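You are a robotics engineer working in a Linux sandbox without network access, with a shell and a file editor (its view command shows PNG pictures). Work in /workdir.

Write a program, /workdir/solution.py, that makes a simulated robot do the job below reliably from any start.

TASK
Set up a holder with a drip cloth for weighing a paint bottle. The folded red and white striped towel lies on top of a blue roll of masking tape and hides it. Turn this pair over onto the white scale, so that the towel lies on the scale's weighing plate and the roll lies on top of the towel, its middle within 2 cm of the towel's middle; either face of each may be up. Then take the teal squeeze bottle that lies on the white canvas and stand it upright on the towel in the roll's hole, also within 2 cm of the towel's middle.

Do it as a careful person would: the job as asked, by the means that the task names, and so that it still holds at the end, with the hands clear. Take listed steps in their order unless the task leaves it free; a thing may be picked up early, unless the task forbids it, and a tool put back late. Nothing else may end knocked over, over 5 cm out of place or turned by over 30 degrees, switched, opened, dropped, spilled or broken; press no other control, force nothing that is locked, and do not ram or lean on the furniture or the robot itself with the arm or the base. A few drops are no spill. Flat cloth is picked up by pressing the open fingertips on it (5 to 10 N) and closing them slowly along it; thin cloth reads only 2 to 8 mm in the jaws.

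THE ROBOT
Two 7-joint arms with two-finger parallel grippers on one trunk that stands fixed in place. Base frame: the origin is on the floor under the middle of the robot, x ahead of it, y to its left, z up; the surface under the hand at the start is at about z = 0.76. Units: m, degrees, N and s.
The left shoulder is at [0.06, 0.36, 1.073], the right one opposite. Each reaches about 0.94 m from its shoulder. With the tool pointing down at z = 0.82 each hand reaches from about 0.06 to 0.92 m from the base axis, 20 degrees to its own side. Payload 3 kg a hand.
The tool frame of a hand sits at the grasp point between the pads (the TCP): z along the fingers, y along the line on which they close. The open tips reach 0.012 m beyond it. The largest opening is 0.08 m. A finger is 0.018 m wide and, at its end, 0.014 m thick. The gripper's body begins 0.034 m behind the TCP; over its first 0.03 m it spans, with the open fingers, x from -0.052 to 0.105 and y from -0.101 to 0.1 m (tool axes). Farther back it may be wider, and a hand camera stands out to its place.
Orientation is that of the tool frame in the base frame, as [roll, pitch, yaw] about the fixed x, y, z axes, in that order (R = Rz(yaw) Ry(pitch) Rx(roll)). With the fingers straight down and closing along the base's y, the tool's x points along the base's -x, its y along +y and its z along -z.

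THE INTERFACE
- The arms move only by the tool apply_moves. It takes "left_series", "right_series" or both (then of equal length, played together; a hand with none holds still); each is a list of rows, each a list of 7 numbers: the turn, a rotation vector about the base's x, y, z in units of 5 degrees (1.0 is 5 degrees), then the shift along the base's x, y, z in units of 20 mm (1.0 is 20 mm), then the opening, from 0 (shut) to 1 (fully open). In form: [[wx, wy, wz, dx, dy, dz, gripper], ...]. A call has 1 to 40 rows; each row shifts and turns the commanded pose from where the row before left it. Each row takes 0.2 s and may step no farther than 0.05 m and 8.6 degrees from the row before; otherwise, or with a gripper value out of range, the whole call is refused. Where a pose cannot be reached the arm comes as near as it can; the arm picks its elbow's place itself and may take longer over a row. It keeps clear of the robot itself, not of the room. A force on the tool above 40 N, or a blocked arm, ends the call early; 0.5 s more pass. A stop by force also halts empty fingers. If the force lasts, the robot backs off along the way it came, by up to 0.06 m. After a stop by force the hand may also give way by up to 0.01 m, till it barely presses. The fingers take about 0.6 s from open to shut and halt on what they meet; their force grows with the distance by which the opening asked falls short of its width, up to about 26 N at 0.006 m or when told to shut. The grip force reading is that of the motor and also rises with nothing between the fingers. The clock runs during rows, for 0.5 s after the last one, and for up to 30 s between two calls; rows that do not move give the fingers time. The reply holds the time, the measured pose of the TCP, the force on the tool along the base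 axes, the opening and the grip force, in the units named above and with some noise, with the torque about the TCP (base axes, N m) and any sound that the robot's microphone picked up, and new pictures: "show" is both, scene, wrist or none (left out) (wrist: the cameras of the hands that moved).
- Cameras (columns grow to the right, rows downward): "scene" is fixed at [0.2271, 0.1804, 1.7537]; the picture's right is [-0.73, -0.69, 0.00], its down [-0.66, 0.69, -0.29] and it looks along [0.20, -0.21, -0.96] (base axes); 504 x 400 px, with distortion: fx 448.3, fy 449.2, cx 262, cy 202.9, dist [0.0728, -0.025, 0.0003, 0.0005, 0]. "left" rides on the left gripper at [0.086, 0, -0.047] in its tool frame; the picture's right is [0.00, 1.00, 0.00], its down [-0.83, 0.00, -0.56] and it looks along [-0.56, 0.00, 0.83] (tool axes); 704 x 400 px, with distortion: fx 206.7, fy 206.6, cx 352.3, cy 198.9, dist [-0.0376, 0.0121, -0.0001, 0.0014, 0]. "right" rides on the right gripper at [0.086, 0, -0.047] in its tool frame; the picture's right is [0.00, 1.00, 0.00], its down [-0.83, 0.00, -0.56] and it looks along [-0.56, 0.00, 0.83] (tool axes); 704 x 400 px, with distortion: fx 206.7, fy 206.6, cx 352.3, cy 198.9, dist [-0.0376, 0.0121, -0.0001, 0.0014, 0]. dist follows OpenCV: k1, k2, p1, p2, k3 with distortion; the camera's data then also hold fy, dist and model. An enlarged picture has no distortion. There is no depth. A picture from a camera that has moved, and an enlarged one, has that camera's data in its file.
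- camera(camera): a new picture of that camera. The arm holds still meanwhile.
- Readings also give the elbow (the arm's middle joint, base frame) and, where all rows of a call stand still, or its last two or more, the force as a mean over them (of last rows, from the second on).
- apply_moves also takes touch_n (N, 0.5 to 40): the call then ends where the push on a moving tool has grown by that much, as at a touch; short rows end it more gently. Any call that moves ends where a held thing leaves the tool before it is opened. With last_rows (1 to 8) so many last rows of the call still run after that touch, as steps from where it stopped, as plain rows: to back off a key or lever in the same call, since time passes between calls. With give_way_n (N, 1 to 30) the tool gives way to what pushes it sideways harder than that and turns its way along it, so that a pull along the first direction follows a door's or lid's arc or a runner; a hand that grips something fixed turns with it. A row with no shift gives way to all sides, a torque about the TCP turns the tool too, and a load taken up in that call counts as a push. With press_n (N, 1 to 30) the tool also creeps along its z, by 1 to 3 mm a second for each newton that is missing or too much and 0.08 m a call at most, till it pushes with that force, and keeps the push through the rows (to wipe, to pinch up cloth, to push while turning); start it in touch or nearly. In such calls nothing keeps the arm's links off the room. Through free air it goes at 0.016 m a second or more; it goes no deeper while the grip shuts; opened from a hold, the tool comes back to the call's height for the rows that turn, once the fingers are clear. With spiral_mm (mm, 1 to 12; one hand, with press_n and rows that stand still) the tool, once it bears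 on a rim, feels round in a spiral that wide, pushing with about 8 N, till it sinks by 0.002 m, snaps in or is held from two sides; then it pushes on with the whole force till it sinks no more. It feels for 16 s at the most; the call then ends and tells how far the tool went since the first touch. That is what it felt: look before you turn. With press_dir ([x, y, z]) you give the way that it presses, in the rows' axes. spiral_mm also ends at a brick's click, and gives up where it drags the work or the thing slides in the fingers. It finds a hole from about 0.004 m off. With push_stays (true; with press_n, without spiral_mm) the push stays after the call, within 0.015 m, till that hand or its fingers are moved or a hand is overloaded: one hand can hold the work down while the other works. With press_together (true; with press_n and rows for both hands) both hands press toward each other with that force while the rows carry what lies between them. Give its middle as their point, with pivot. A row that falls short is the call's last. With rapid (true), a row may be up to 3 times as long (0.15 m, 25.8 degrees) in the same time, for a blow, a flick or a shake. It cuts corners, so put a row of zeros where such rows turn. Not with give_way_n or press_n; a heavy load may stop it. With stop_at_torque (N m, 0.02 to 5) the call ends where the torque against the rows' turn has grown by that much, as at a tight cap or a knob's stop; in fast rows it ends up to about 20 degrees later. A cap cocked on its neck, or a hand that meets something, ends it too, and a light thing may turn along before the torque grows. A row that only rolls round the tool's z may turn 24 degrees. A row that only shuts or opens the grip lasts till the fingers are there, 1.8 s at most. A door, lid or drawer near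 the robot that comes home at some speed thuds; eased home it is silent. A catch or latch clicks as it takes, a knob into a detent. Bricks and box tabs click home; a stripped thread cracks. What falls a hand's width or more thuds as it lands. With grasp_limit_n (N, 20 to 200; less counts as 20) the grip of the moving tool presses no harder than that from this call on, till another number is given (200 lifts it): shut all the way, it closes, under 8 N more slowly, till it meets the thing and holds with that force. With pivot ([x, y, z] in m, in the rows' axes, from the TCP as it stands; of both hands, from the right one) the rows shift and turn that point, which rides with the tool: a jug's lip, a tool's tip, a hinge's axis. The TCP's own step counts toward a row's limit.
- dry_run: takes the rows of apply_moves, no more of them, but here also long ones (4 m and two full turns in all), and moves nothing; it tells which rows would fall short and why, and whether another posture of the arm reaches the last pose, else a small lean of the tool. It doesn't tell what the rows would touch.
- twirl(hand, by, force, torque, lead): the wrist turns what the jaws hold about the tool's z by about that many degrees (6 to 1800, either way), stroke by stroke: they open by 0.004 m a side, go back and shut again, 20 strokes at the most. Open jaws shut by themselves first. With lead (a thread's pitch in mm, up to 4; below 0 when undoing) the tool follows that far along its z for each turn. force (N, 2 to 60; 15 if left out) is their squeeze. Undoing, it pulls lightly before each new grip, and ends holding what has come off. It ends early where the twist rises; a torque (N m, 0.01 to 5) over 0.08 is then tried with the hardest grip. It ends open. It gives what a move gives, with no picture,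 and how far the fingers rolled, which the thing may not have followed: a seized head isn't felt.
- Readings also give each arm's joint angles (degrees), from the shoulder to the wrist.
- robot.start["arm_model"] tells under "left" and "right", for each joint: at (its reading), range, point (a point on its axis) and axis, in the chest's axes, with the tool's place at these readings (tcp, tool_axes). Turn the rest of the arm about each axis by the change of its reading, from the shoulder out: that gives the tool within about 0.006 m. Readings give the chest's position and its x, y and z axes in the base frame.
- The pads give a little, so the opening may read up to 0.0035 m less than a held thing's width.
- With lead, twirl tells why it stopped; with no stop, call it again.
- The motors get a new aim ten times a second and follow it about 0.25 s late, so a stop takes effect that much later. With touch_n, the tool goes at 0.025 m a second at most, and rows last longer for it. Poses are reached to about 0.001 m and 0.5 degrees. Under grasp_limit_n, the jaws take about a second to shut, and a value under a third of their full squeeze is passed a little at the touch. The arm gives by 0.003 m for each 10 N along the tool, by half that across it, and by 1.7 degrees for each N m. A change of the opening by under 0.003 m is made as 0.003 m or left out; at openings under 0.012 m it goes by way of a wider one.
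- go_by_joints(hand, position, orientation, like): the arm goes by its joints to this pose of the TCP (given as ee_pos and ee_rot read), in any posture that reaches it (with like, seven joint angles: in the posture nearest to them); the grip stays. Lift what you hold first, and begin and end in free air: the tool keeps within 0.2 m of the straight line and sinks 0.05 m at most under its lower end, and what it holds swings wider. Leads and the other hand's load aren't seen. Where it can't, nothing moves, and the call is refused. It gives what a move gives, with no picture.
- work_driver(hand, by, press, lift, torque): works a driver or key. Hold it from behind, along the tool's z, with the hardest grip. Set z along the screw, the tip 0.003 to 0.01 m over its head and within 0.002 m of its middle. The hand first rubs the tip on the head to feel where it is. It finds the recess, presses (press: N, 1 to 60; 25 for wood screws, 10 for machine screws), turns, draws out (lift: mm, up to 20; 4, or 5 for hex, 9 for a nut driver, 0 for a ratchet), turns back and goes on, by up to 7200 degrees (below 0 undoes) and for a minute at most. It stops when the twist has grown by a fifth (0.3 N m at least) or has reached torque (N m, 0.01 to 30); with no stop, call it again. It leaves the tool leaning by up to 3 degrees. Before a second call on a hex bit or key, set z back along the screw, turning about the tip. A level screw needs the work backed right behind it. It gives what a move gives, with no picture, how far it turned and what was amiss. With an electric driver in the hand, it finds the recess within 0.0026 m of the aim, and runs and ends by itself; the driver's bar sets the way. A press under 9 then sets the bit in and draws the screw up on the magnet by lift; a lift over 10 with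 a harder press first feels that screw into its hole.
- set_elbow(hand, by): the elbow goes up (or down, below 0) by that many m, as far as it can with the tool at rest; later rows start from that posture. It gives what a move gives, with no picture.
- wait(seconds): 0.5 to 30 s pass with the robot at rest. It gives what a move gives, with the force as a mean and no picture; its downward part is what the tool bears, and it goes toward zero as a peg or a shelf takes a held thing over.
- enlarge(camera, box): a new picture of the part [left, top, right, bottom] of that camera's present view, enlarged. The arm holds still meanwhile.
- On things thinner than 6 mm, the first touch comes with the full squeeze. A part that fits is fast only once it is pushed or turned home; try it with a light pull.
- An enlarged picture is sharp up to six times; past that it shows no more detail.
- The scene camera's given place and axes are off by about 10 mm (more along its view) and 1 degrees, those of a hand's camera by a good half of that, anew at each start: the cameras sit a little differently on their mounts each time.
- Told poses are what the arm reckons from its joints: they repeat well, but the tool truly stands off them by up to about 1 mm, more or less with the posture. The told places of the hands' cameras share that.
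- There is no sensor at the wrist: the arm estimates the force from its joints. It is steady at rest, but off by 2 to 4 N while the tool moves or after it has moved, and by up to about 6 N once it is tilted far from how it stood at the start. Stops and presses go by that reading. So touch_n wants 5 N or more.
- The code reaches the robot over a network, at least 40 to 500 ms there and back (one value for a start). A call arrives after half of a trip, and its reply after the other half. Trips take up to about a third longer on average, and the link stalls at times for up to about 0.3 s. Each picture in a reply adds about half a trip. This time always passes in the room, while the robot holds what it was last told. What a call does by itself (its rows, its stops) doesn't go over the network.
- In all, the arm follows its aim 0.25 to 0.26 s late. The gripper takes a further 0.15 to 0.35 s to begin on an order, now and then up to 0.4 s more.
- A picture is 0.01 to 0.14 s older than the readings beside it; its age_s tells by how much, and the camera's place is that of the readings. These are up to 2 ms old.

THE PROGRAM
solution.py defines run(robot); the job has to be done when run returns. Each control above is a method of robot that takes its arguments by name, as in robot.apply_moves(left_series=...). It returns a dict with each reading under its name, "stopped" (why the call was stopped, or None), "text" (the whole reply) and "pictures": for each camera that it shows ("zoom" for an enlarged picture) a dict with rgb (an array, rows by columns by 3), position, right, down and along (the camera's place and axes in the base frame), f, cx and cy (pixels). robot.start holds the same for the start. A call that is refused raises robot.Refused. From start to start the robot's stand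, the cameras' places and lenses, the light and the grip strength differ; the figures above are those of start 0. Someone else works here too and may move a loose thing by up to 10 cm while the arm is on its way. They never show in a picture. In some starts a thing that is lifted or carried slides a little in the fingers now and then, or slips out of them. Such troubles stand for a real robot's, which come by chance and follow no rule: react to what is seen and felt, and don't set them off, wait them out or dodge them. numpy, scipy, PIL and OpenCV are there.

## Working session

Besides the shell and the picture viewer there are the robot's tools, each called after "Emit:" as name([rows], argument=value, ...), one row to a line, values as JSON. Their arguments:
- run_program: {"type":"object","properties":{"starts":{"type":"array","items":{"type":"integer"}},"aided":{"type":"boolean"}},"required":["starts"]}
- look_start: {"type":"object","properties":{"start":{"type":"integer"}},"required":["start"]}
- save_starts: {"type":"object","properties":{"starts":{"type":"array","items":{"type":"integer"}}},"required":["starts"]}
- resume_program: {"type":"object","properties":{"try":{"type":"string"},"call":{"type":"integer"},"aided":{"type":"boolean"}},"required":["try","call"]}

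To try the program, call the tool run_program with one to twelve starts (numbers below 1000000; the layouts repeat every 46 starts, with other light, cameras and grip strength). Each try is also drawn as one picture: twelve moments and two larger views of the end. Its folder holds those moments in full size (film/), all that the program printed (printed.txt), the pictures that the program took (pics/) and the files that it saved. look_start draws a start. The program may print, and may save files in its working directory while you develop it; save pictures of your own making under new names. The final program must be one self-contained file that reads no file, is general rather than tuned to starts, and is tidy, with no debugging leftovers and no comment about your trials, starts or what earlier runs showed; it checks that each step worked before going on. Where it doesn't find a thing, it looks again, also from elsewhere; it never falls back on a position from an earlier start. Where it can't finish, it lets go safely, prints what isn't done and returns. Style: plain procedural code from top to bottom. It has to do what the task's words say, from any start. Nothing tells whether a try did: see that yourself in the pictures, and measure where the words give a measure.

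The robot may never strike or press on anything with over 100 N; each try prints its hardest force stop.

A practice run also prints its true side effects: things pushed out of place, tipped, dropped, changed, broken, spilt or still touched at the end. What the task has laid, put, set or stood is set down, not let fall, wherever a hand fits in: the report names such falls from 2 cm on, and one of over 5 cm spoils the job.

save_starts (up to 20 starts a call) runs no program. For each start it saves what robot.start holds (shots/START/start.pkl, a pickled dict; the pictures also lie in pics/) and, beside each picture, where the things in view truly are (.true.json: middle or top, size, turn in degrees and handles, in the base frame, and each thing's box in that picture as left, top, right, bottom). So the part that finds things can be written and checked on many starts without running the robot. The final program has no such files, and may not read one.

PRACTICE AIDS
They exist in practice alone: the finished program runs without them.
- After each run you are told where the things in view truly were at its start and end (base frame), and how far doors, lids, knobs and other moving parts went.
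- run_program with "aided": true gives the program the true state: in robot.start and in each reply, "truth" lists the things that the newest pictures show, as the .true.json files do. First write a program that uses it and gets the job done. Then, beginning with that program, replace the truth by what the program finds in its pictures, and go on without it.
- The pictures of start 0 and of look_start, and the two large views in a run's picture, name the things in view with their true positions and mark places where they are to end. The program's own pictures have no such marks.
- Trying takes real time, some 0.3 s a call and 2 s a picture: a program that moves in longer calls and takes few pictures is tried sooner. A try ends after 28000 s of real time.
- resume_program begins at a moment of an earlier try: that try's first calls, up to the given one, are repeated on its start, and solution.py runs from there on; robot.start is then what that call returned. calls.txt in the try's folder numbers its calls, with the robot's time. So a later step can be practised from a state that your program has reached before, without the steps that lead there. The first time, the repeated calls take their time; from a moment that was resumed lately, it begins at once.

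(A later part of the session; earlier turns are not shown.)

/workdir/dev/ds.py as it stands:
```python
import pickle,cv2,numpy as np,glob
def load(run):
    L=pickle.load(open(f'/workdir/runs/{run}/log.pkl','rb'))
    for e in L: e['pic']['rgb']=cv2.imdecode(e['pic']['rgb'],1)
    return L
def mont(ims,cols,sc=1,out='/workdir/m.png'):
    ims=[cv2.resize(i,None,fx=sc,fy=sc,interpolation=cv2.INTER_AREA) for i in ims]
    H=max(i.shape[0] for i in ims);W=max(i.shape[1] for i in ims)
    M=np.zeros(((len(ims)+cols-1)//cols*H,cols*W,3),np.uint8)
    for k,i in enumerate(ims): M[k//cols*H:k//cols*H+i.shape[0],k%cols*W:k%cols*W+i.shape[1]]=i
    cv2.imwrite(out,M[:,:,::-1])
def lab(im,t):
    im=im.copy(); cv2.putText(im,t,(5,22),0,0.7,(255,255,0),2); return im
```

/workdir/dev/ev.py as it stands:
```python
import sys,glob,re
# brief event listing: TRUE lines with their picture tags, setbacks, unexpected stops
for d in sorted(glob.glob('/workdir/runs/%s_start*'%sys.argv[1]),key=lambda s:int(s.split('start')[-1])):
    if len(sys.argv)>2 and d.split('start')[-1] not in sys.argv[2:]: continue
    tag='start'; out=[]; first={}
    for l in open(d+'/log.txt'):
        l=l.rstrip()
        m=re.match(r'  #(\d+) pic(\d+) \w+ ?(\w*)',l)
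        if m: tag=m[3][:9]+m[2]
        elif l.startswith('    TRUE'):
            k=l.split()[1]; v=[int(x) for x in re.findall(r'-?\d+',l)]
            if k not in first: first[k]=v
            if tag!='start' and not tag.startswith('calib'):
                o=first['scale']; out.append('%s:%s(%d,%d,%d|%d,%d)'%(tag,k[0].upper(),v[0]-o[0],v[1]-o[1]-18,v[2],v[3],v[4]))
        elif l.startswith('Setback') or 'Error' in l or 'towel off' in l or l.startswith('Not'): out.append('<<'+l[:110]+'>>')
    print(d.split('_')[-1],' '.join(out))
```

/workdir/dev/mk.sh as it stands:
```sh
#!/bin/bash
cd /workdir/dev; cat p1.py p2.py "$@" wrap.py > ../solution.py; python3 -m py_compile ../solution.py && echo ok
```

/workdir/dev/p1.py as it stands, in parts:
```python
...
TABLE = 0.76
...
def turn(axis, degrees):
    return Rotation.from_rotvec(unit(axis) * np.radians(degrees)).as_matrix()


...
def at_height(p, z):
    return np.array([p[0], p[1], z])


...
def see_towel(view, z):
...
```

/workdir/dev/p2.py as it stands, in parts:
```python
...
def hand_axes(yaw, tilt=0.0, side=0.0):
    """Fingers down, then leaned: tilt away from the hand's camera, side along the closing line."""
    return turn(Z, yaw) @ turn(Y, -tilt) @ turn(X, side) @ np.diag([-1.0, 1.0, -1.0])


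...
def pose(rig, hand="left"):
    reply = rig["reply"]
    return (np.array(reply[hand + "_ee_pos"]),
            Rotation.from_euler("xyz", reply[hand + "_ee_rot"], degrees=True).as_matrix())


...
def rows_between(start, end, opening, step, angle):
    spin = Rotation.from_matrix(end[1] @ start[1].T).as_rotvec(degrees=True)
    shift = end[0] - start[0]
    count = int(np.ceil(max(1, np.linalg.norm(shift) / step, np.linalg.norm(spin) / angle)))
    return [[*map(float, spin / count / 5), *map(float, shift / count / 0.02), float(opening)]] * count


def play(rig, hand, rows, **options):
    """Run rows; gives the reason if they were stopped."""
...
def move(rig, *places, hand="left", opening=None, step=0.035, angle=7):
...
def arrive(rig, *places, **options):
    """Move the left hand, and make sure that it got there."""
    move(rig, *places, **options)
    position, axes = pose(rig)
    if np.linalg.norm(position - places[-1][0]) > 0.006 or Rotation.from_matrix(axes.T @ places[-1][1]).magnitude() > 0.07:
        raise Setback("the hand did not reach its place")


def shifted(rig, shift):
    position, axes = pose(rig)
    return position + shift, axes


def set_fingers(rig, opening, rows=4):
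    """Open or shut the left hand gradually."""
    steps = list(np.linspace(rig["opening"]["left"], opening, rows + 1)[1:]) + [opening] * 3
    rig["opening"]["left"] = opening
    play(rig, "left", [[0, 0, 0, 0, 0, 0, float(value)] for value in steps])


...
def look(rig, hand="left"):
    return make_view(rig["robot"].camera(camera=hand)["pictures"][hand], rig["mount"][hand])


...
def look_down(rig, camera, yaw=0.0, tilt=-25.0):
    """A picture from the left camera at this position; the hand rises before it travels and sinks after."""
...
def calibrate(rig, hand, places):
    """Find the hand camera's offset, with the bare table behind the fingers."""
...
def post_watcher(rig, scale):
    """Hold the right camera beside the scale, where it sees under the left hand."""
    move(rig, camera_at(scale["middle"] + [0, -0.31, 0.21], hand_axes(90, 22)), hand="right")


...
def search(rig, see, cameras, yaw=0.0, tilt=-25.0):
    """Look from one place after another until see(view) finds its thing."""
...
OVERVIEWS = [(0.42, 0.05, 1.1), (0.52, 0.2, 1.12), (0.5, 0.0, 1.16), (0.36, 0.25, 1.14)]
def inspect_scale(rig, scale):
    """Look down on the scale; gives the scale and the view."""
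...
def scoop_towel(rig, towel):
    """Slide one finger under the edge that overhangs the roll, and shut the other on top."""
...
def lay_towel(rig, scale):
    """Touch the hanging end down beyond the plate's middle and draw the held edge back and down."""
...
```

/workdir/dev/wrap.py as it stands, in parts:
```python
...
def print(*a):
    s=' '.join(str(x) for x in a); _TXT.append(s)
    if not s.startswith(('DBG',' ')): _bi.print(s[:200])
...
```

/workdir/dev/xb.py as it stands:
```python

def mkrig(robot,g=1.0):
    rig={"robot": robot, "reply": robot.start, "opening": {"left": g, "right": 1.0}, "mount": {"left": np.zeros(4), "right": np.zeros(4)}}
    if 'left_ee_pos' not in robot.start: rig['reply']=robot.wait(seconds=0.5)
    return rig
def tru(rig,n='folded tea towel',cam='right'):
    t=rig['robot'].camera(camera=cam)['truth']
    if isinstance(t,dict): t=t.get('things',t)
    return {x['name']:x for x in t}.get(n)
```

View /workdir/m.png

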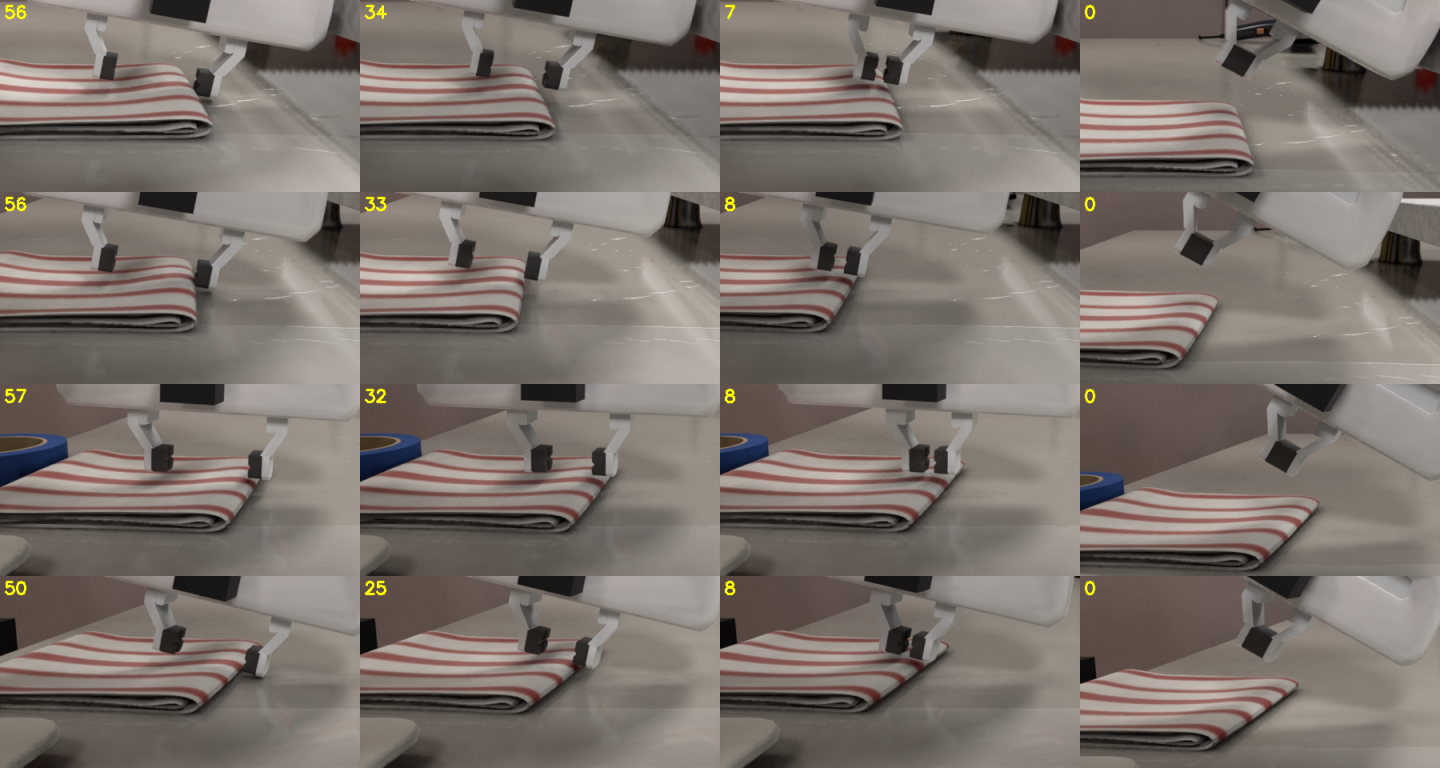

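```bash
cd /workdir/dev; cat > x4.py <<'E'

def run(robot):
    rig=mkrig(robot,1)
    t=tru(rig,cam='scene'); 
    calibrate(rig, "right", [(0.42, -0.28)]); calibrate(rig, "left", [(0.42, 0.08)])
    print('DBG mount',rig['mount']['left'].tolist())
    scale = search(rig, see_scale, OVERVIEWS); post_watcher(rig, scale)
    scale, view = inspect_scale(rig, scale); towel = see_towel(view, 0.79)
    key=(round((towel['middle'][0]-0.4)/0.05),round((towel['middle'][1]-0.15)/0.05))
    frac={(-1,0):0.2,(0,1):0.4,(1,0):0.6,(0,-1):0.8,(0,0):1.0}[key]
    scoop_towel(rig,towel)
    p,a=pose(rig); q=scale['middle']+[0,-0.036,0.167]
    rows=rows_between((p,a),(q,a),0,0.02,7); k=max(1,int(len(rows)*frac)-2)
    play(rig,'left',rows[:k]+[r[:6]+[0.5] for r in rows[k:k+3]]); rig['opening']['left']=0.5
    rig['reply']=robot.wait(seconds=1)
    move(rig,shifted(rig,0.05*Z)); scale, view = inspect_scale(rig, scale)
    c=np.array(tru(rig,cam='left')['centre'])
    for d in ([0,0,0.24],[0.04,0.07,0.24],[0.04,-0.07,0.24]): look_down(rig,at_height(c,0.78)+d)
    rig['reply']=robot.wait(seconds=0.5)
E
./mk.sh xb.py x4.py
```

```text
ok
```

Emit:
run_program(starts=[0,1,2,3,4], aided=true)

```text
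start 0: the program ran to its end; ended at 50 s after 32 calls; force stops 0; side effects: tea towel was dropped, not set down; folded tea towel was let fall 8 cm into its place; picture: runs/021_start0/film.png
truly, at the start (base frame, m): folded tea towel middle [0.35, 0.15, 0.793], turned -90.0 degrees; white paint scale pan top [0.365, -0.102, 0.778], turned 0.0 degrees; teal paint bottle middle [0.774, 0.092, 0.87], turned -91.0 degrees; white paint scale middle [0.365, -0.12, 0.769], turned 0.0 degrees; white paint scale tare button middle [0.413, -0.199, 0.779], slid to -0.0 (shut 0.0, open 0.002); green paint bottle middle [0.773, -0.041, 0.87], turned -91.0 degrees; dark blue paint bottle middle [0.776, -0.091, 0.87], turned -92.0 degrees; cream paint bottle middle [0.774, 0.003, 0.87], turned -91.0 degrees; stand cup middle [0.738, 0.423, 0.786], turned -80.0 degrees; green paint bottle cap middle [0.83, -0.042, 0.87], turned -91.0 degrees; dark blue paint bottle cap middle [0.833, -0.092, 0.87], turned -92.0 degrees; cream paint bottle cap middle [0.831, 0.002, 0.87], turned -91.0 degrees; green paint bottle nozzle middle [0.848, -0.043, 0.87], turned to 0.0 degrees (shut 0.0, open 180.0); dark blue paint bottle nozzle middle [0.851, -0.093, 0.87], turned to 0.0 degrees (shut 0.0, open 180.0); cream paint bottle nozzle middle [0.85, 0.002, 0.87], turned to 0.0 degrees (shut 0.0, open 180.0); teal paint bottle cap middle [0.831, 0.091, 0.87], turned -91.0 degrees
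truly, at the end (base frame, m): folded tea towel middle [0.347, 0.116, 0.78], turned -89.0 degrees; white paint scale pan top [0.365, -0.102, 0.778], turned 0.0 degrees; masking tape middle [0.35, 0.15, 0.772], turned -90.0 degrees; teal paint bottle middle [0.774, 0.092, 0.87], turned -91.0 degrees; white paint scale tare button middle [0.413, -0.199, 0.779], slid to -0.0 (shut 0.0, open 0.002); white paint scale middle [0.365, -0.12, 0.769], turned 0.0 degrees; cream paint bottle middle [0.774, 0.003, 0.87], turned -91.0 degrees; green paint bottle middle [0.773, -0.041, 0.87], turned -91.0 degrees; dark blue paint bottle middle [0.776, -0.091, 0.87], turned -92.0 degrees; teal paint bottle cap middle [0.831, 0.091, 0.87], turned -91.0 degrees; cream paint bottle cap middle [0.831, 0.002, 0.87], turned -91.0 degrees; green paint bottle cap middle [0.83, -0.042, 0.87], turned -91.0 degrees; teal paint bottle nozzle middle [0.849, 0.09, 0.87], turned to 0.0 degrees (shut 0.0, open 180.0); cream paint bottle nozzle middle [0.85, 0.002, 0.87], turned to 0.0 degrees (shut 0.0, open 180.0); green paint bottle nozzle middle [0.848, -0.043, 0.87], turned to 0.0 degrees (shut 0.0, open 180.0); dark blue paint bottle cap middle [0.833, -0.092, 0.87], turned -92.0 degrees
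truly, parts that move: white paint scale tare button slides from 0 (shut) to 2 (open) mm: -0 at the start, -0 to -0 on the way, -0 at the end; green paint bottle nozzle turns from 0 (shut) to 180 (open) degrees: 0 at the start, 0 to 0 on the way, 0 at the end; dark blue paint bottle nozzle turns from 0 (shut) to 180 (open) degrees: 0 at the start, 0 to 0 on the way, 0 at the end; cream paint bottle nozzle turns from 0 (shut) to 180 (open) degrees: 0 at the start, 0 to 0 on the way, 0 at the end; teal paint bottle nozzle turns from 0 (shut) to 180 (open) degrees: 0 at the start, 0 to 0 on the way, 0 at the end

start 1: the program ran to its end; ended at 50 s after 32 calls; force stops 0; side effects: tea towel was dropped, not set down; folded tea towel was let fall 8 cm into its place; picture: runs/021_start1/film.png
truly, at the start (base frame, m): folded tea towel middle [0.4, 0.2, 0.793], turned -90.0 degrees; white paint scale pan top [0.415, -0.052, 0.778], turned 0.0 degrees; teal paint bottle middle [0.824, 0.142, 0.87], turned -91.0 degrees; white paint scale tare button middle [0.463, -0.149, 0.779], slid to -0.0 (shut 0.0, open 0.002); white paint scale middle [0.415, -0.07, 0.769], turned 0.0 degrees; dark blue paint bottle middle [0.826, -0.041, 0.87], turned -92.0 degrees; stand cup middle [0.788, 0.473, 0.786], turned -80.0 degrees; green paint bottle middle [0.823, 0.009, 0.87], turned -91.0 degrees; cream paint bottle middle [0.824, 0.053, 0.87], turned -91.0 degrees; dark blue paint bottle cap middle [0.883, -0.042, 0.87], turned -92.0 degrees; green paint bottle cap middle [0.88, 0.008, 0.87], turned -91.0 degrees; cream paint bottle cap middle [0.881, 0.052, 0.87], turned -91.0 degrees; dark blue paint bottle nozzle middle [0.901, -0.043, 0.87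], turned to 0.0 degrees (shut 0.0, open 180.0); green paint bottle nozzle middle [0.898, 0.007, 0.87], turned to 0.0 degrees (shut 0.0, open 180.0)
truly, at the end (base frame, m): folded tea towel middle [0.404, 0.1, 0.79], turned -91.0 degrees; white paint scale pan top [0.415, -0.052, 0.778], turned 0.0 degrees; masking tape middle [0.4, 0.198, 0.772], turned -90.0 degrees; teal paint bottle middle [0.824, 0.142, 0.87], turned -91.0 degrees; white paint scale middle [0.415, -0.07, 0.769], turned 0.0 degrees; white paint scale tare button middle [0.463, -0.149, 0.779], slid to -0.0 (shut 0.0, open 0.002); green paint bottle middle [0.823, 0.009, 0.87], turned -91.0 degrees; cream paint bottle middle [0.824, 0.053, 0.87], turned -91.0 degrees; dark blue paint bottle middle [0.826, -0.041, 0.87], turned -92.0 degrees; green paint bottle cap middle [0.88, 0.008, 0.87], turned -91.0 degrees; cream paint bottle cap middle [0.881, 0.052, 0.87], turned -91.0 degrees; dark blue paint bottle cap middle [0.883, -0.042, 0.87], turned -92.0 degrees; green paint bottle nozzle middle [0.898, 0.007, 0.87], turned to 0.0 degrees (shut 0.0, open 180.0); teal paint bottle cap middle [0.881, 0.141, 0.87], turned -91.0 degrees; cream paint bottle nozzle middle [0.9, 0.052, 0.87], turned to 0.0 degrees (shut 0.0, open 180.0); dark blue paint bottle nozzle middle [0.901, -0.043, 0.87], turned to 0.0 degrees (shut 0.0, open 180.0)
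truly, parts that move: white paint scale tare button slides from 0 (shut) to 2 (open) mm: -0 at the start, -0 to -0 on the way, -0 at the end; dark blue paint bottle nozzle turns from 0 (shut) to 180 (open) degrees: 0 at the start, 0 to 0 on the way, 0 at the end; green paint bottle nozzle turns from 0 (shut) to 180 (open) degrees: 0 at the start, 0 to 0 on the way, 0 at the end; cream paint bottle nozzle turns from 0 (shut) to 180 (open) degrees: 0 at the start, 0 to 0 on the way, 0 at the end; teal paint bottle nozzle turns from 0 (shut) to 180 (open) degrees: 0 at the start, 0 to 0 on the way, 0 at the end

start 2: the program ran to its end; ended at 58 s after 32 calls; force stops 0; side effects: tea towel was dropped, not set down; folded tea towel was let fall 7 cm into its place; picture: runs/021_start2/film.png
truly, at the start (base frame, m): folded tea towel middle [0.45, 0.15, 0.793], turned -90.0 degrees; white paint scale pan top [0.465, -0.102, 0.778], turned 0.0 degrees; teal paint bottle middle [0.874, 0.092, 0.87], turned -91.0 degrees; white paint scale tare button middle [0.514, -0.199, 0.779], slid to -0.0 (shut 0.0, open 0.002); white paint scale middle [0.465, -0.12, 0.769], turned 0.0 degrees; dark blue paint bottle middle [0.876, -0.09, 0.87], turned -92.0 degrees; green paint bottle middle [0.873, -0.041, 0.87], turned -91.0 degrees; cream paint bottle middle [0.874, 0.003, 0.87], turned -91.0 degrees; stand cup middle [0.837, 0.423, 0.786], turned -80.0 degrees; dark blue paint bottle cap middle [0.933, -0.092, 0.87], turned -92.0 degrees; green paint bottle cap middle [0.93, -0.042, 0.87], turned -91.0 degrees; dark blue paint bottle nozzle middle [0.951, -0.093, 0.87], turned to 0.0 degrees (shut 0.0, open 180.0); cream paint bottle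 cap middle [0.931, 0.002, 0.87], turned -91.0 degrees; green paint bottle nozzle middle [0.948, -0.042, 0.87], turned to 0.0 degrees (shut 0.0, open 180.0); cream paint bottle nozzle middle [0.95, 0.002, 0.87], turned to 0.0 degrees (shut 0.0, open 180.0); canvas middle [0.95, 0.0, 0.83], turned -90.0 degrees
truly, at the end (base frame, m): folded tea towel middle [0.457, 0.007, 0.777], turned -91.0 degrees; white paint scale pan top [0.465, -0.102, 0.778], turned 0.0 degrees; masking tape middle [0.45, 0.148, 0.772], turned -90.0 degrees; teal paint bottle middle [0.874, 0.092, 0.87], turned -91.0 degrees; white paint scale middle [0.465, -0.12, 0.769], turned 0.0 degrees; white paint scale tare button middle [0.514, -0.199, 0.779], slid to -0.0 (shut 0.0, open 0.002); green paint bottle middle [0.873, -0.041, 0.87], turned -91.0 degrees; dark blue paint bottle middle [0.876, -0.09, 0.87], turned -92.0 degrees; cream paint bottle middle [0.874, 0.003, 0.87], turned -91.0 degrees; green paint bottle cap middle [0.93, -0.042, 0.87], turned -91.0 degrees; dark blue paint bottle cap middle [0.933, -0.092, 0.87], turned -92.0 degrees; cream paint bottle cap middle [0.931, 0.002, 0.87], turned -91.0 degrees; green paint bottle nozzle middle [0.948, -0.042, 0.87], turned to 0.0 degrees (shut 0.0, open 180.0); dark blue paint bottle nozzle middle [0.951, -0.093, 0.87], turned to 0.0 degrees (shut 0.0, open 180.0); cream paint bottle nozzle middle [0.95, 0.002, 0.87], turned to 0.0 degrees (shut 0.0, open 180.0); teal paint bottle cap middle [0.931, 0.091, 0.87], turned -91.0 degrees
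truly, parts that move: white paint scale tare button slides from 0 (shut) to 2 (open) mm: -0 at the start, -0 to -0 on the way, -0 at the end; dark blue paint bottle nozzle turns from 0 (shut) to 180 (open) degrees: 0 at the start, 0 to 0 on the way, 0 at the end; green paint bottle nozzle turns from 0 (shut) to 180 (open) degrees: 0 at the start, 0 to 0 on the way, 0 at the end; cream paint bottle nozzle turns from 0 (shut) to 180 (open) degrees: 0 at the start, 0 to 0 on the way, 0 at the end; teal paint bottle nozzle turns from 0 (shut) to 180 (open) degrees: 0 at the start, 0 to 0 on the way, 0 at the end

start 3: the program ran to its end; ended at 45 s after 32 calls; force stops 0; side effects: tea towel was dropped, not set down; folded tea towel was let fall 9 cm into its place; picture: runs/021_start3/film.png
truly, at the start (base frame, m): folded tea towel middle [0.4, 0.1, 0.793], turned -90.0 degrees; white paint scale pan top [0.415, -0.152, 0.778], turned 0.0 degrees; teal paint bottle middle [0.824, 0.042, 0.87], turned -91.0 degrees; white paint scale tare button middle [0.463, -0.249, 0.779], slid to -0.0 (shut 0.0, open 0.002); dark blue paint bottle middle [0.826, -0.141, 0.87], turned -92.0 degrees; white paint scale middle [0.415, -0.17, 0.769], turned 0.0 degrees; green paint bottle middle [0.823, -0.091, 0.87], turned -91.0 degrees; cream paint bottle middle [0.824, -0.047, 0.87], turned -91.0 degrees; dark blue paint bottle cap middle [0.883, -0.142, 0.87], turned -92.0 degrees; green paint bottle cap middle [0.88, -0.092, 0.87], turned -91.0 degrees; dark blue paint bottle nozzle middle [0.901, -0.143, 0.87], turned to 0.0 degrees (shut 0.0, open 180.0); green paint bottle nozzle middle [0.898, -0.093, 0.87], turned to 0.0 degrees (shut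 0.0, open 180.0); cream paint bottle cap middle [0.881, -0.048, 0.87], turned -91.0 degrees; stand cup middle [0.788, 0.373, 0.786], turned -80.0 degrees; cream paint bottle nozzle middle [0.899, -0.048, 0.87], turned to 0.0 degrees (shut 0.0, open 180.0); stand cup middle [0.787, -0.475, 0.786], turned -10.0 degrees
truly, at the end (base frame, m): folded tea towel middle [0.412, -0.096, 0.777], turned -89.0 degrees; white paint scale pan top [0.415, -0.152, 0.778], turned 0.0 degrees; masking tape middle [0.4, 0.097, 0.772], turned -90.0 degrees; teal paint bottle middle [0.824, 0.042, 0.87], turned -91.0 degrees; white paint scale tare button middle [0.463, -0.249, 0.779], slid to -0.0 (shut 0.0, open 0.002); white paint scale middle [0.415, -0.17, 0.769], turned 0.0 degrees; dark blue paint bottle middle [0.826, -0.141, 0.87], turned -92.0 degrees; green paint bottle middle [0.823, -0.091, 0.87], turned -91.0 degrees; cream paint bottle middle [0.824, -0.047, 0.87], turned -91.0 degrees; dark blue paint bottle cap middle [0.883, -0.142, 0.87], turned -92.0 degrees; green paint bottle cap middle [0.88, -0.092, 0.87], turned -91.0 degrees; dark blue paint bottle nozzle middle [0.901, -0.143, 0.87], turned to 0.0 degrees (shut 0.0, open 180.0); cream paint bottle cap middle [0.881, -0.048, 0.87], turned -91.0 degrees; green paint bottle nozzle middle [0.898, -0.093, 0.87], turned to 0.0 degrees (shut 0.0, open 180.0); cream paint bottle nozzle middle [0.899, -0.048, 0.87], turned to 0.0 degrees (shut 0.0, open 180.0); canvas middle [0.9, -0.05, 0.83], turned -90.0 degrees
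truly, parts that move: white paint scale tare button slides from 0 (shut) to 2 (open) mm: -0 at the start, -0 to -0 on the way, -0 at the end; dark blue paint bottle nozzle turns from 0 (shut) to 180 (open) degrees: 0 at the start, 0 to 0 on the way, 0 at the end; green paint bottle nozzle turns from 0 (shut) to 180 (open) degrees: 0 at the start, 0 to 0 on the way, 0 at the end; cream paint bottle nozzle turns from 0 (shut) to 180 (open) degrees: 0 at the start, 0 to 0 on the way, 0 at the end; teal paint bottle nozzle turns from 0 (shut) to 180 (open) degrees: 0 at the start, 0 to 0 on the way, 0 at the end

start 4: the program ran to its end; ended at 52 s after 32 calls; force stops 0; side effects: tea towel was dropped, not set down; folded tea towel was let fall 6 cm into its place; picture: runs/021_start4/film.png
truly, at the start (base frame, m): folded tea towel middle [0.4, 0.15, 0.793], turned -90.0 degrees; white paint scale pan top [0.415, -0.102, 0.778], turned 0.0 degrees; teal paint bottle middle [0.824, 0.092, 0.87], turned -91.0 degrees; white paint scale middle [0.415, -0.12, 0.769], turned 0.0 degrees; white paint scale tare button middle [0.463, -0.199, 0.779], slid to -0.0 (shut 0.0, open 0.002); stand cup middle [0.788, 0.423, 0.786], turned -80.0 degrees
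truly, at the end (base frame, m): folded tea towel middle [0.412, -0.114, 0.786], turned -89.0 degrees; white paint scale pan top [0.415, -0.102, 0.778], turned 0.0 degrees; masking tape middle [0.4, 0.149, 0.772], turned -90.0 degrees; teal paint bottle middle [0.824, 0.092, 0.87], turned -91.0 degrees; white paint scale tare button middle [0.463, -0.199, 0.779], slid to -0.0 (shut 0.0, open 0.002); white paint scale middle [0.415, -0.12, 0.769], turned 0.0 degrees; dark blue paint bottle middle [0.826, -0.091, 0.87], turned -92.0 degrees; green paint bottle middle [0.823, -0.041, 0.87], turned -91.0 degrees; cream paint bottle middle [0.824, 0.003, 0.87], turned -91.0 degrees; dark blue paint bottle cap middle [0.883, -0.092, 0.87], turned -92.0 degrees; stand cup middle [0.787, -0.425, 0.786], turned -10.0 degrees; green paint bottle cap middle [0.88, -0.042, 0.87], turned -91.0 degrees; dark blue paint bottle nozzle middle [0.901, -0.093, 0.87], turned to 0.0 degrees (shut 0.0, open 180.0); green paint bottle nozzle middle [0.898, -0.043, 0.87], turned to 0.0 degrees (shut 0.0, open 180.0); cream paint bottle cap middle [0.881, 0.002, 0.87], turned -91.0 degrees; paint cup middle [0.71, -0.575, 0.816], turned -70.0 degrees
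truly, parts that move: white paint scale tare button slides from 0 (shut) to 2 (open) mm: -0 at the start, -0 to -0 on the way, -0 at the end; teal paint bottle nozzle turns from 0 (shut) to 180 (open) degrees: 0 at the start, 0 to 0 on the way, 0 at the end; green paint bottle nozzle turns from 0 (shut) to 180 (open) degrees: 0 at the start, 0 to 0 on the way, 0 at the end; dark blue paint bottle nozzle turns from 0 (shut) to 180 (open) degrees: 0 at the start, 0 to 0 on the way, 0 at the end; cream paint bottle nozzle turns from 0 (shut) to 180 (open) degrees: 0 at the start, 0 to 0 on the way, 0 at the end
```

```bash
cd /workdir/dev; python3 ev.py 021; python3 - <<'E'
from ds import *
ims=[]
for s in range(5):
    L=load('021_start%d'%s); ims+=[lab(L[k]['pic']['rgb'][20:290,120:580],'%d'%s) for k in (-3,-2)]
mont(ims,4,0.8)
E
tail -qn1 ../runs/021_start*/calls.txt
```

```text
start0 inspect_s8:T(-18,218,780|-89,2)
start1 inspect_s8:T(-11,152,790|-91,14)
start2 inspect_s8:T(-8,109,777|-91,20)
start3 inspect_s8:T(-3,56,777|-89,0) inspect_s8:R(-15,249,772|-90,0)
start4 inspect_s8:T(-3,-12,786|-89,0)
32 50.0 s wait
32 49.5 s wait
32 57.8 s wait
32 44.7 s wait
32 52.2 s wait
```

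View /workdir/m.png

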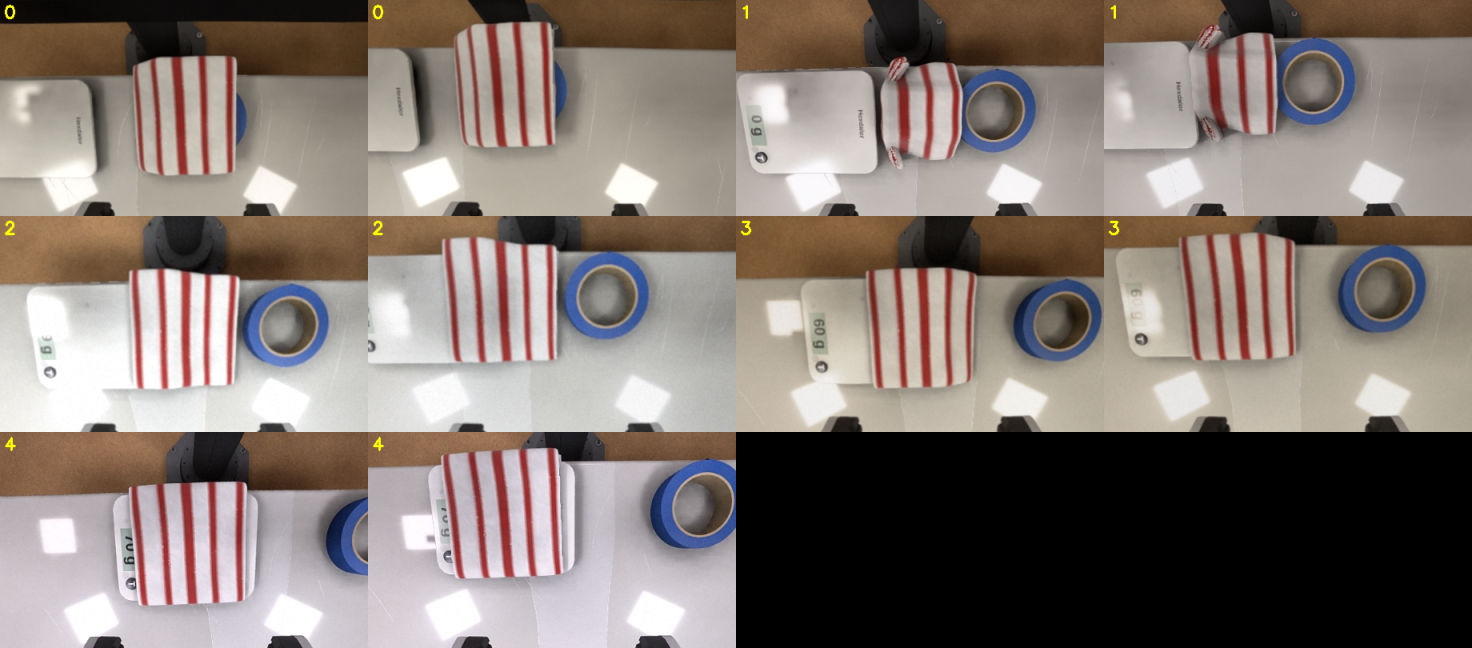

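```bash
cd /workdir/dev; cat > x5.py <<'E'

def drag(rig,at,shift,press):
    axes=hand_axes(-90)
    move(rig,(at_height(at,0.87),axes),(at_height(at,0.812),axes),opening=0.7)
    still=[0,0,0,0,0,0,0.7]
    play(rig,'left',[still]*4,press_n=press)
    play(rig,'left',rows_between(pose(rig),shifted(rig,shift),0.7,0.004,7),press_n=press)
    move(rig,shifted(rig,0.06*Z)); tru(rig,cam='left'); tru(rig)
def scoop(rig,edge,yaw,s=50,low=0.763):
    sr=np.radians(s); outward, axes = turn(Z, yaw) @ Y, hand_axes(yaw, 0, -s)
    grasp=at_height(edge,low+0.054*np.sin(sr)+0.012*np.cos(sr))-0.03*outward
    arrive(rig,(grasp+0.04*outward+0.08*Z,axes),opening=1); arrive(rig,(grasp+0.04*outward,axes)); look(rig); arrive(rig,(grasp,axes),step=0.01); look(rig)
    set_fingers(rig,0,rows=5); look(rig)
    move(rig, (at_height(grasp - 0.01 * outward, TABLE + 0.11), axes),(at_height(grasp - 0.03 * outward, TABLE + 0.185), axes), step=0.015); look(rig,'right')
def run(robot):
    rig=mkrig(robot,1)
    c=np.array(tru(rig)['centre']); P=np.array(tru(rig,'white paint scale pan')['top'])
    drag(rig,c-0.055*Y,at_height(P-c,0),6)
    c=np.array(tru(rig)['centre']); P=np.array(tru(rig,'white paint scale pan')['top'])
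    drag(rig,c,at_height(P-c,0)+0.027*Y,6)
    c=np.array(tru(rig)['centre'])
    scoop(rig,c+0.079*Y,0,45,0.762)
    lay_towel(rig,{'middle':P,'yaw':0}); look_down(rig,P+0.3*Z)
E
./mk.sh xb.py x5.py
```

```text
ok
```

Emit:
resume_program(try="021_start2", call=32, aided=true)

```text
start 2: the program ran to its end; ended at 94 s after 19 calls; force stops 0; side effects: tape is still touched; tea towel was dropped, not set down; picture: runs/022_start2/film.png
truly, at the start (base frame, m): folded tea towel middle [0.45, 0.15, 0.793], turned -90.0 degrees; white paint scale pan top [0.465, -0.102, 0.778], turned 0.0 degrees; teal paint bottle middle [0.874, 0.092, 0.87], turned -91.0 degrees; white paint scale tare button middle [0.514, -0.199, 0.779], slid to -0.0 (shut 0.0, open 0.002); white paint scale middle [0.465, -0.12, 0.769], turned 0.0 degrees; dark blue paint bottle middle [0.876, -0.09, 0.87], turned -92.0 degrees; green paint bottle middle [0.873, -0.041, 0.87], turned -91.0 degrees; cream paint bottle middle [0.874, 0.003, 0.87], turned -91.0 degrees; stand cup middle [0.837, 0.423, 0.786], turned -80.0 degrees; dark blue paint bottle cap middle [0.933, -0.092, 0.87], turned -92.0 degrees; green paint bottle cap middle [0.93, -0.042, 0.87], turned -91.0 degrees; dark blue paint bottle nozzle middle [0.951, -0.093, 0.87], turned to 0.0 degrees (shut 0.0, open 180.0); cream paint bottle cap middle [0.931, 0.002, 0.87], turned -91.0 degrees; green paint bottle nozzle middle [0.948, -0.042, 0.87], turned to 0.0 degrees (shut 0.0, open 180.0); cream paint bottle nozzle middle [0.95, 0.002, 0.87], turned to 0.0 degrees (shut 0.0, open 180.0); canvas middle [0.95, 0.0, 0.83], turned -90.0 degrees
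truly, at the end (base frame, m): folded tea towel middle [0.462, -0.042, 0.776], turned -90.0 degrees; white paint scale pan top [0.465, -0.102, 0.778], turned 0.0 degrees; masking tape middle [0.451, 0.148, 0.773], turned -90.0 degrees; teal paint bottle middle [0.874, 0.092, 0.87], turned -91.0 degrees; white paint scale middle [0.465, -0.12, 0.769], turned 0.0 degrees; white paint scale tare button middle [0.514, -0.199, 0.779], slid to -0.0 (shut 0.0, open 0.002); cream paint bottle middle [0.874, 0.003, 0.87], turned -91.0 degrees; green paint bottle middle [0.873, -0.041, 0.87], turned -91.0 degrees; paint cup middle [0.76, -0.575, 0.816], turned -70.0 degrees; dark blue paint bottle middle [0.876, -0.09, 0.87], turned -92.0 degrees; stand cup middle [0.838, -0.425, 0.786], turned -10.0 degrees
truly, parts that move: white paint scale tare button slides from 0 (shut) to 2 (open) mm: -0 at the start, -0 to -0 on the way, -0 at the end; dark blue paint bottle nozzle turns from 0 (shut) to 180 (open) degrees: 0 at the start, 0 to 0 on the way, 0 at the end; green paint bottle nozzle turns from 0 (shut) to 180 (open) degrees: 0 at the start, 0 to 0 on the way, 0 at the end; cream paint bottle nozzle turns from 0 (shut) to 180 (open) degrees: 0 at the start, 0 to 0 on the way, 0 at the end; teal paint bottle nozzle turns from 0 (shut) to 180 (open) degrees: 0 at the start, 0 to 0 on the way, 0 at the end
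```

```bash
cd /workdir; cut -c1-170 runs/022_start2/log.txt | grep -v -E "pic"
```

```text
    TRUE towel [457   7 777 -91  20]
    TRUE bottle [874  92 870 -91  90]
    TRUE scale [ 465 -120  769    0    0]
    TRUE roll [450 148 772 -90   0]
  #3 t64 l drag [457 -48 811] F [1 1 1] gap 56.0/0 
  #4 t65 l drag [457 -47 807] F [0 1 4] gap 56.0/0 
  #5 t72 l drag [ 466 -157  790] F [1 4 4] gap 56.0/0 
  #6 t73 l drag [ 465 -157  849] F [-2  1  1] gap 56.0/0 
    TRUE towel [460 -20 780 -91  15]
  #11 t78 l drag [460 -19 812] F [0 2 1] gap 56.0/0 
  #12 t80 l drag [460 -21 808] F [-1  0  5] gap 56.0/0 
  #13 t84 l drag [466 -74 807] F [0 4 6] gap 55.9/0 
  #14 t86 l drag [465 -75 865] F [0 2 2] gap 56.0/0 
    TRUE towel [462 -42 776 -90   0]
  #18 t92 l scoop [462  47 890] F [ 2  1 -1] gap 80.0/0 
  #19 t93 l scoop [462  47 817] F [ 1  0 32] gap 77.1/0 
   ~~~~~~^^^^^^^^^^^^^^^^^^^^^^^^^^^^^^^
  File "solution.py", line 363, in arrive
    raise Setback("the hand did not reach its place")
<run_path>.Setback: the hand did not reach its place

Traceback (most recent call last):
  File "solution.py", line 786, in run
    try: _run(_Spy(robot))
         ~~~~^^^^^^^^^^^^^
  File "solution.py", line 745, in run
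    scoop(rig,c+0.079*Y,0,45,0.762)
    ~~~~~^^^^^^^^^^^^^^^^^^^^^^^^^^
  File "solution.py", line 735, in scoop
    arrive(rig,(grasp+0.04*outward+0.08*Z,axes),opening=1); arrive(rig,(grasp+0.04*outward,axes)); look(rig); arrive(rig,(grasp,axes),step=0.01); look(rig)
                                                            ~~~~~~^^^^^^^^^^^^^^^^^^^^^^^^^^^^^^^
  File "solution.py", line 363, in arrive
    raise Setback("the hand did not reach its place")
<run_path>.Setback: the hand did not reach its place
```

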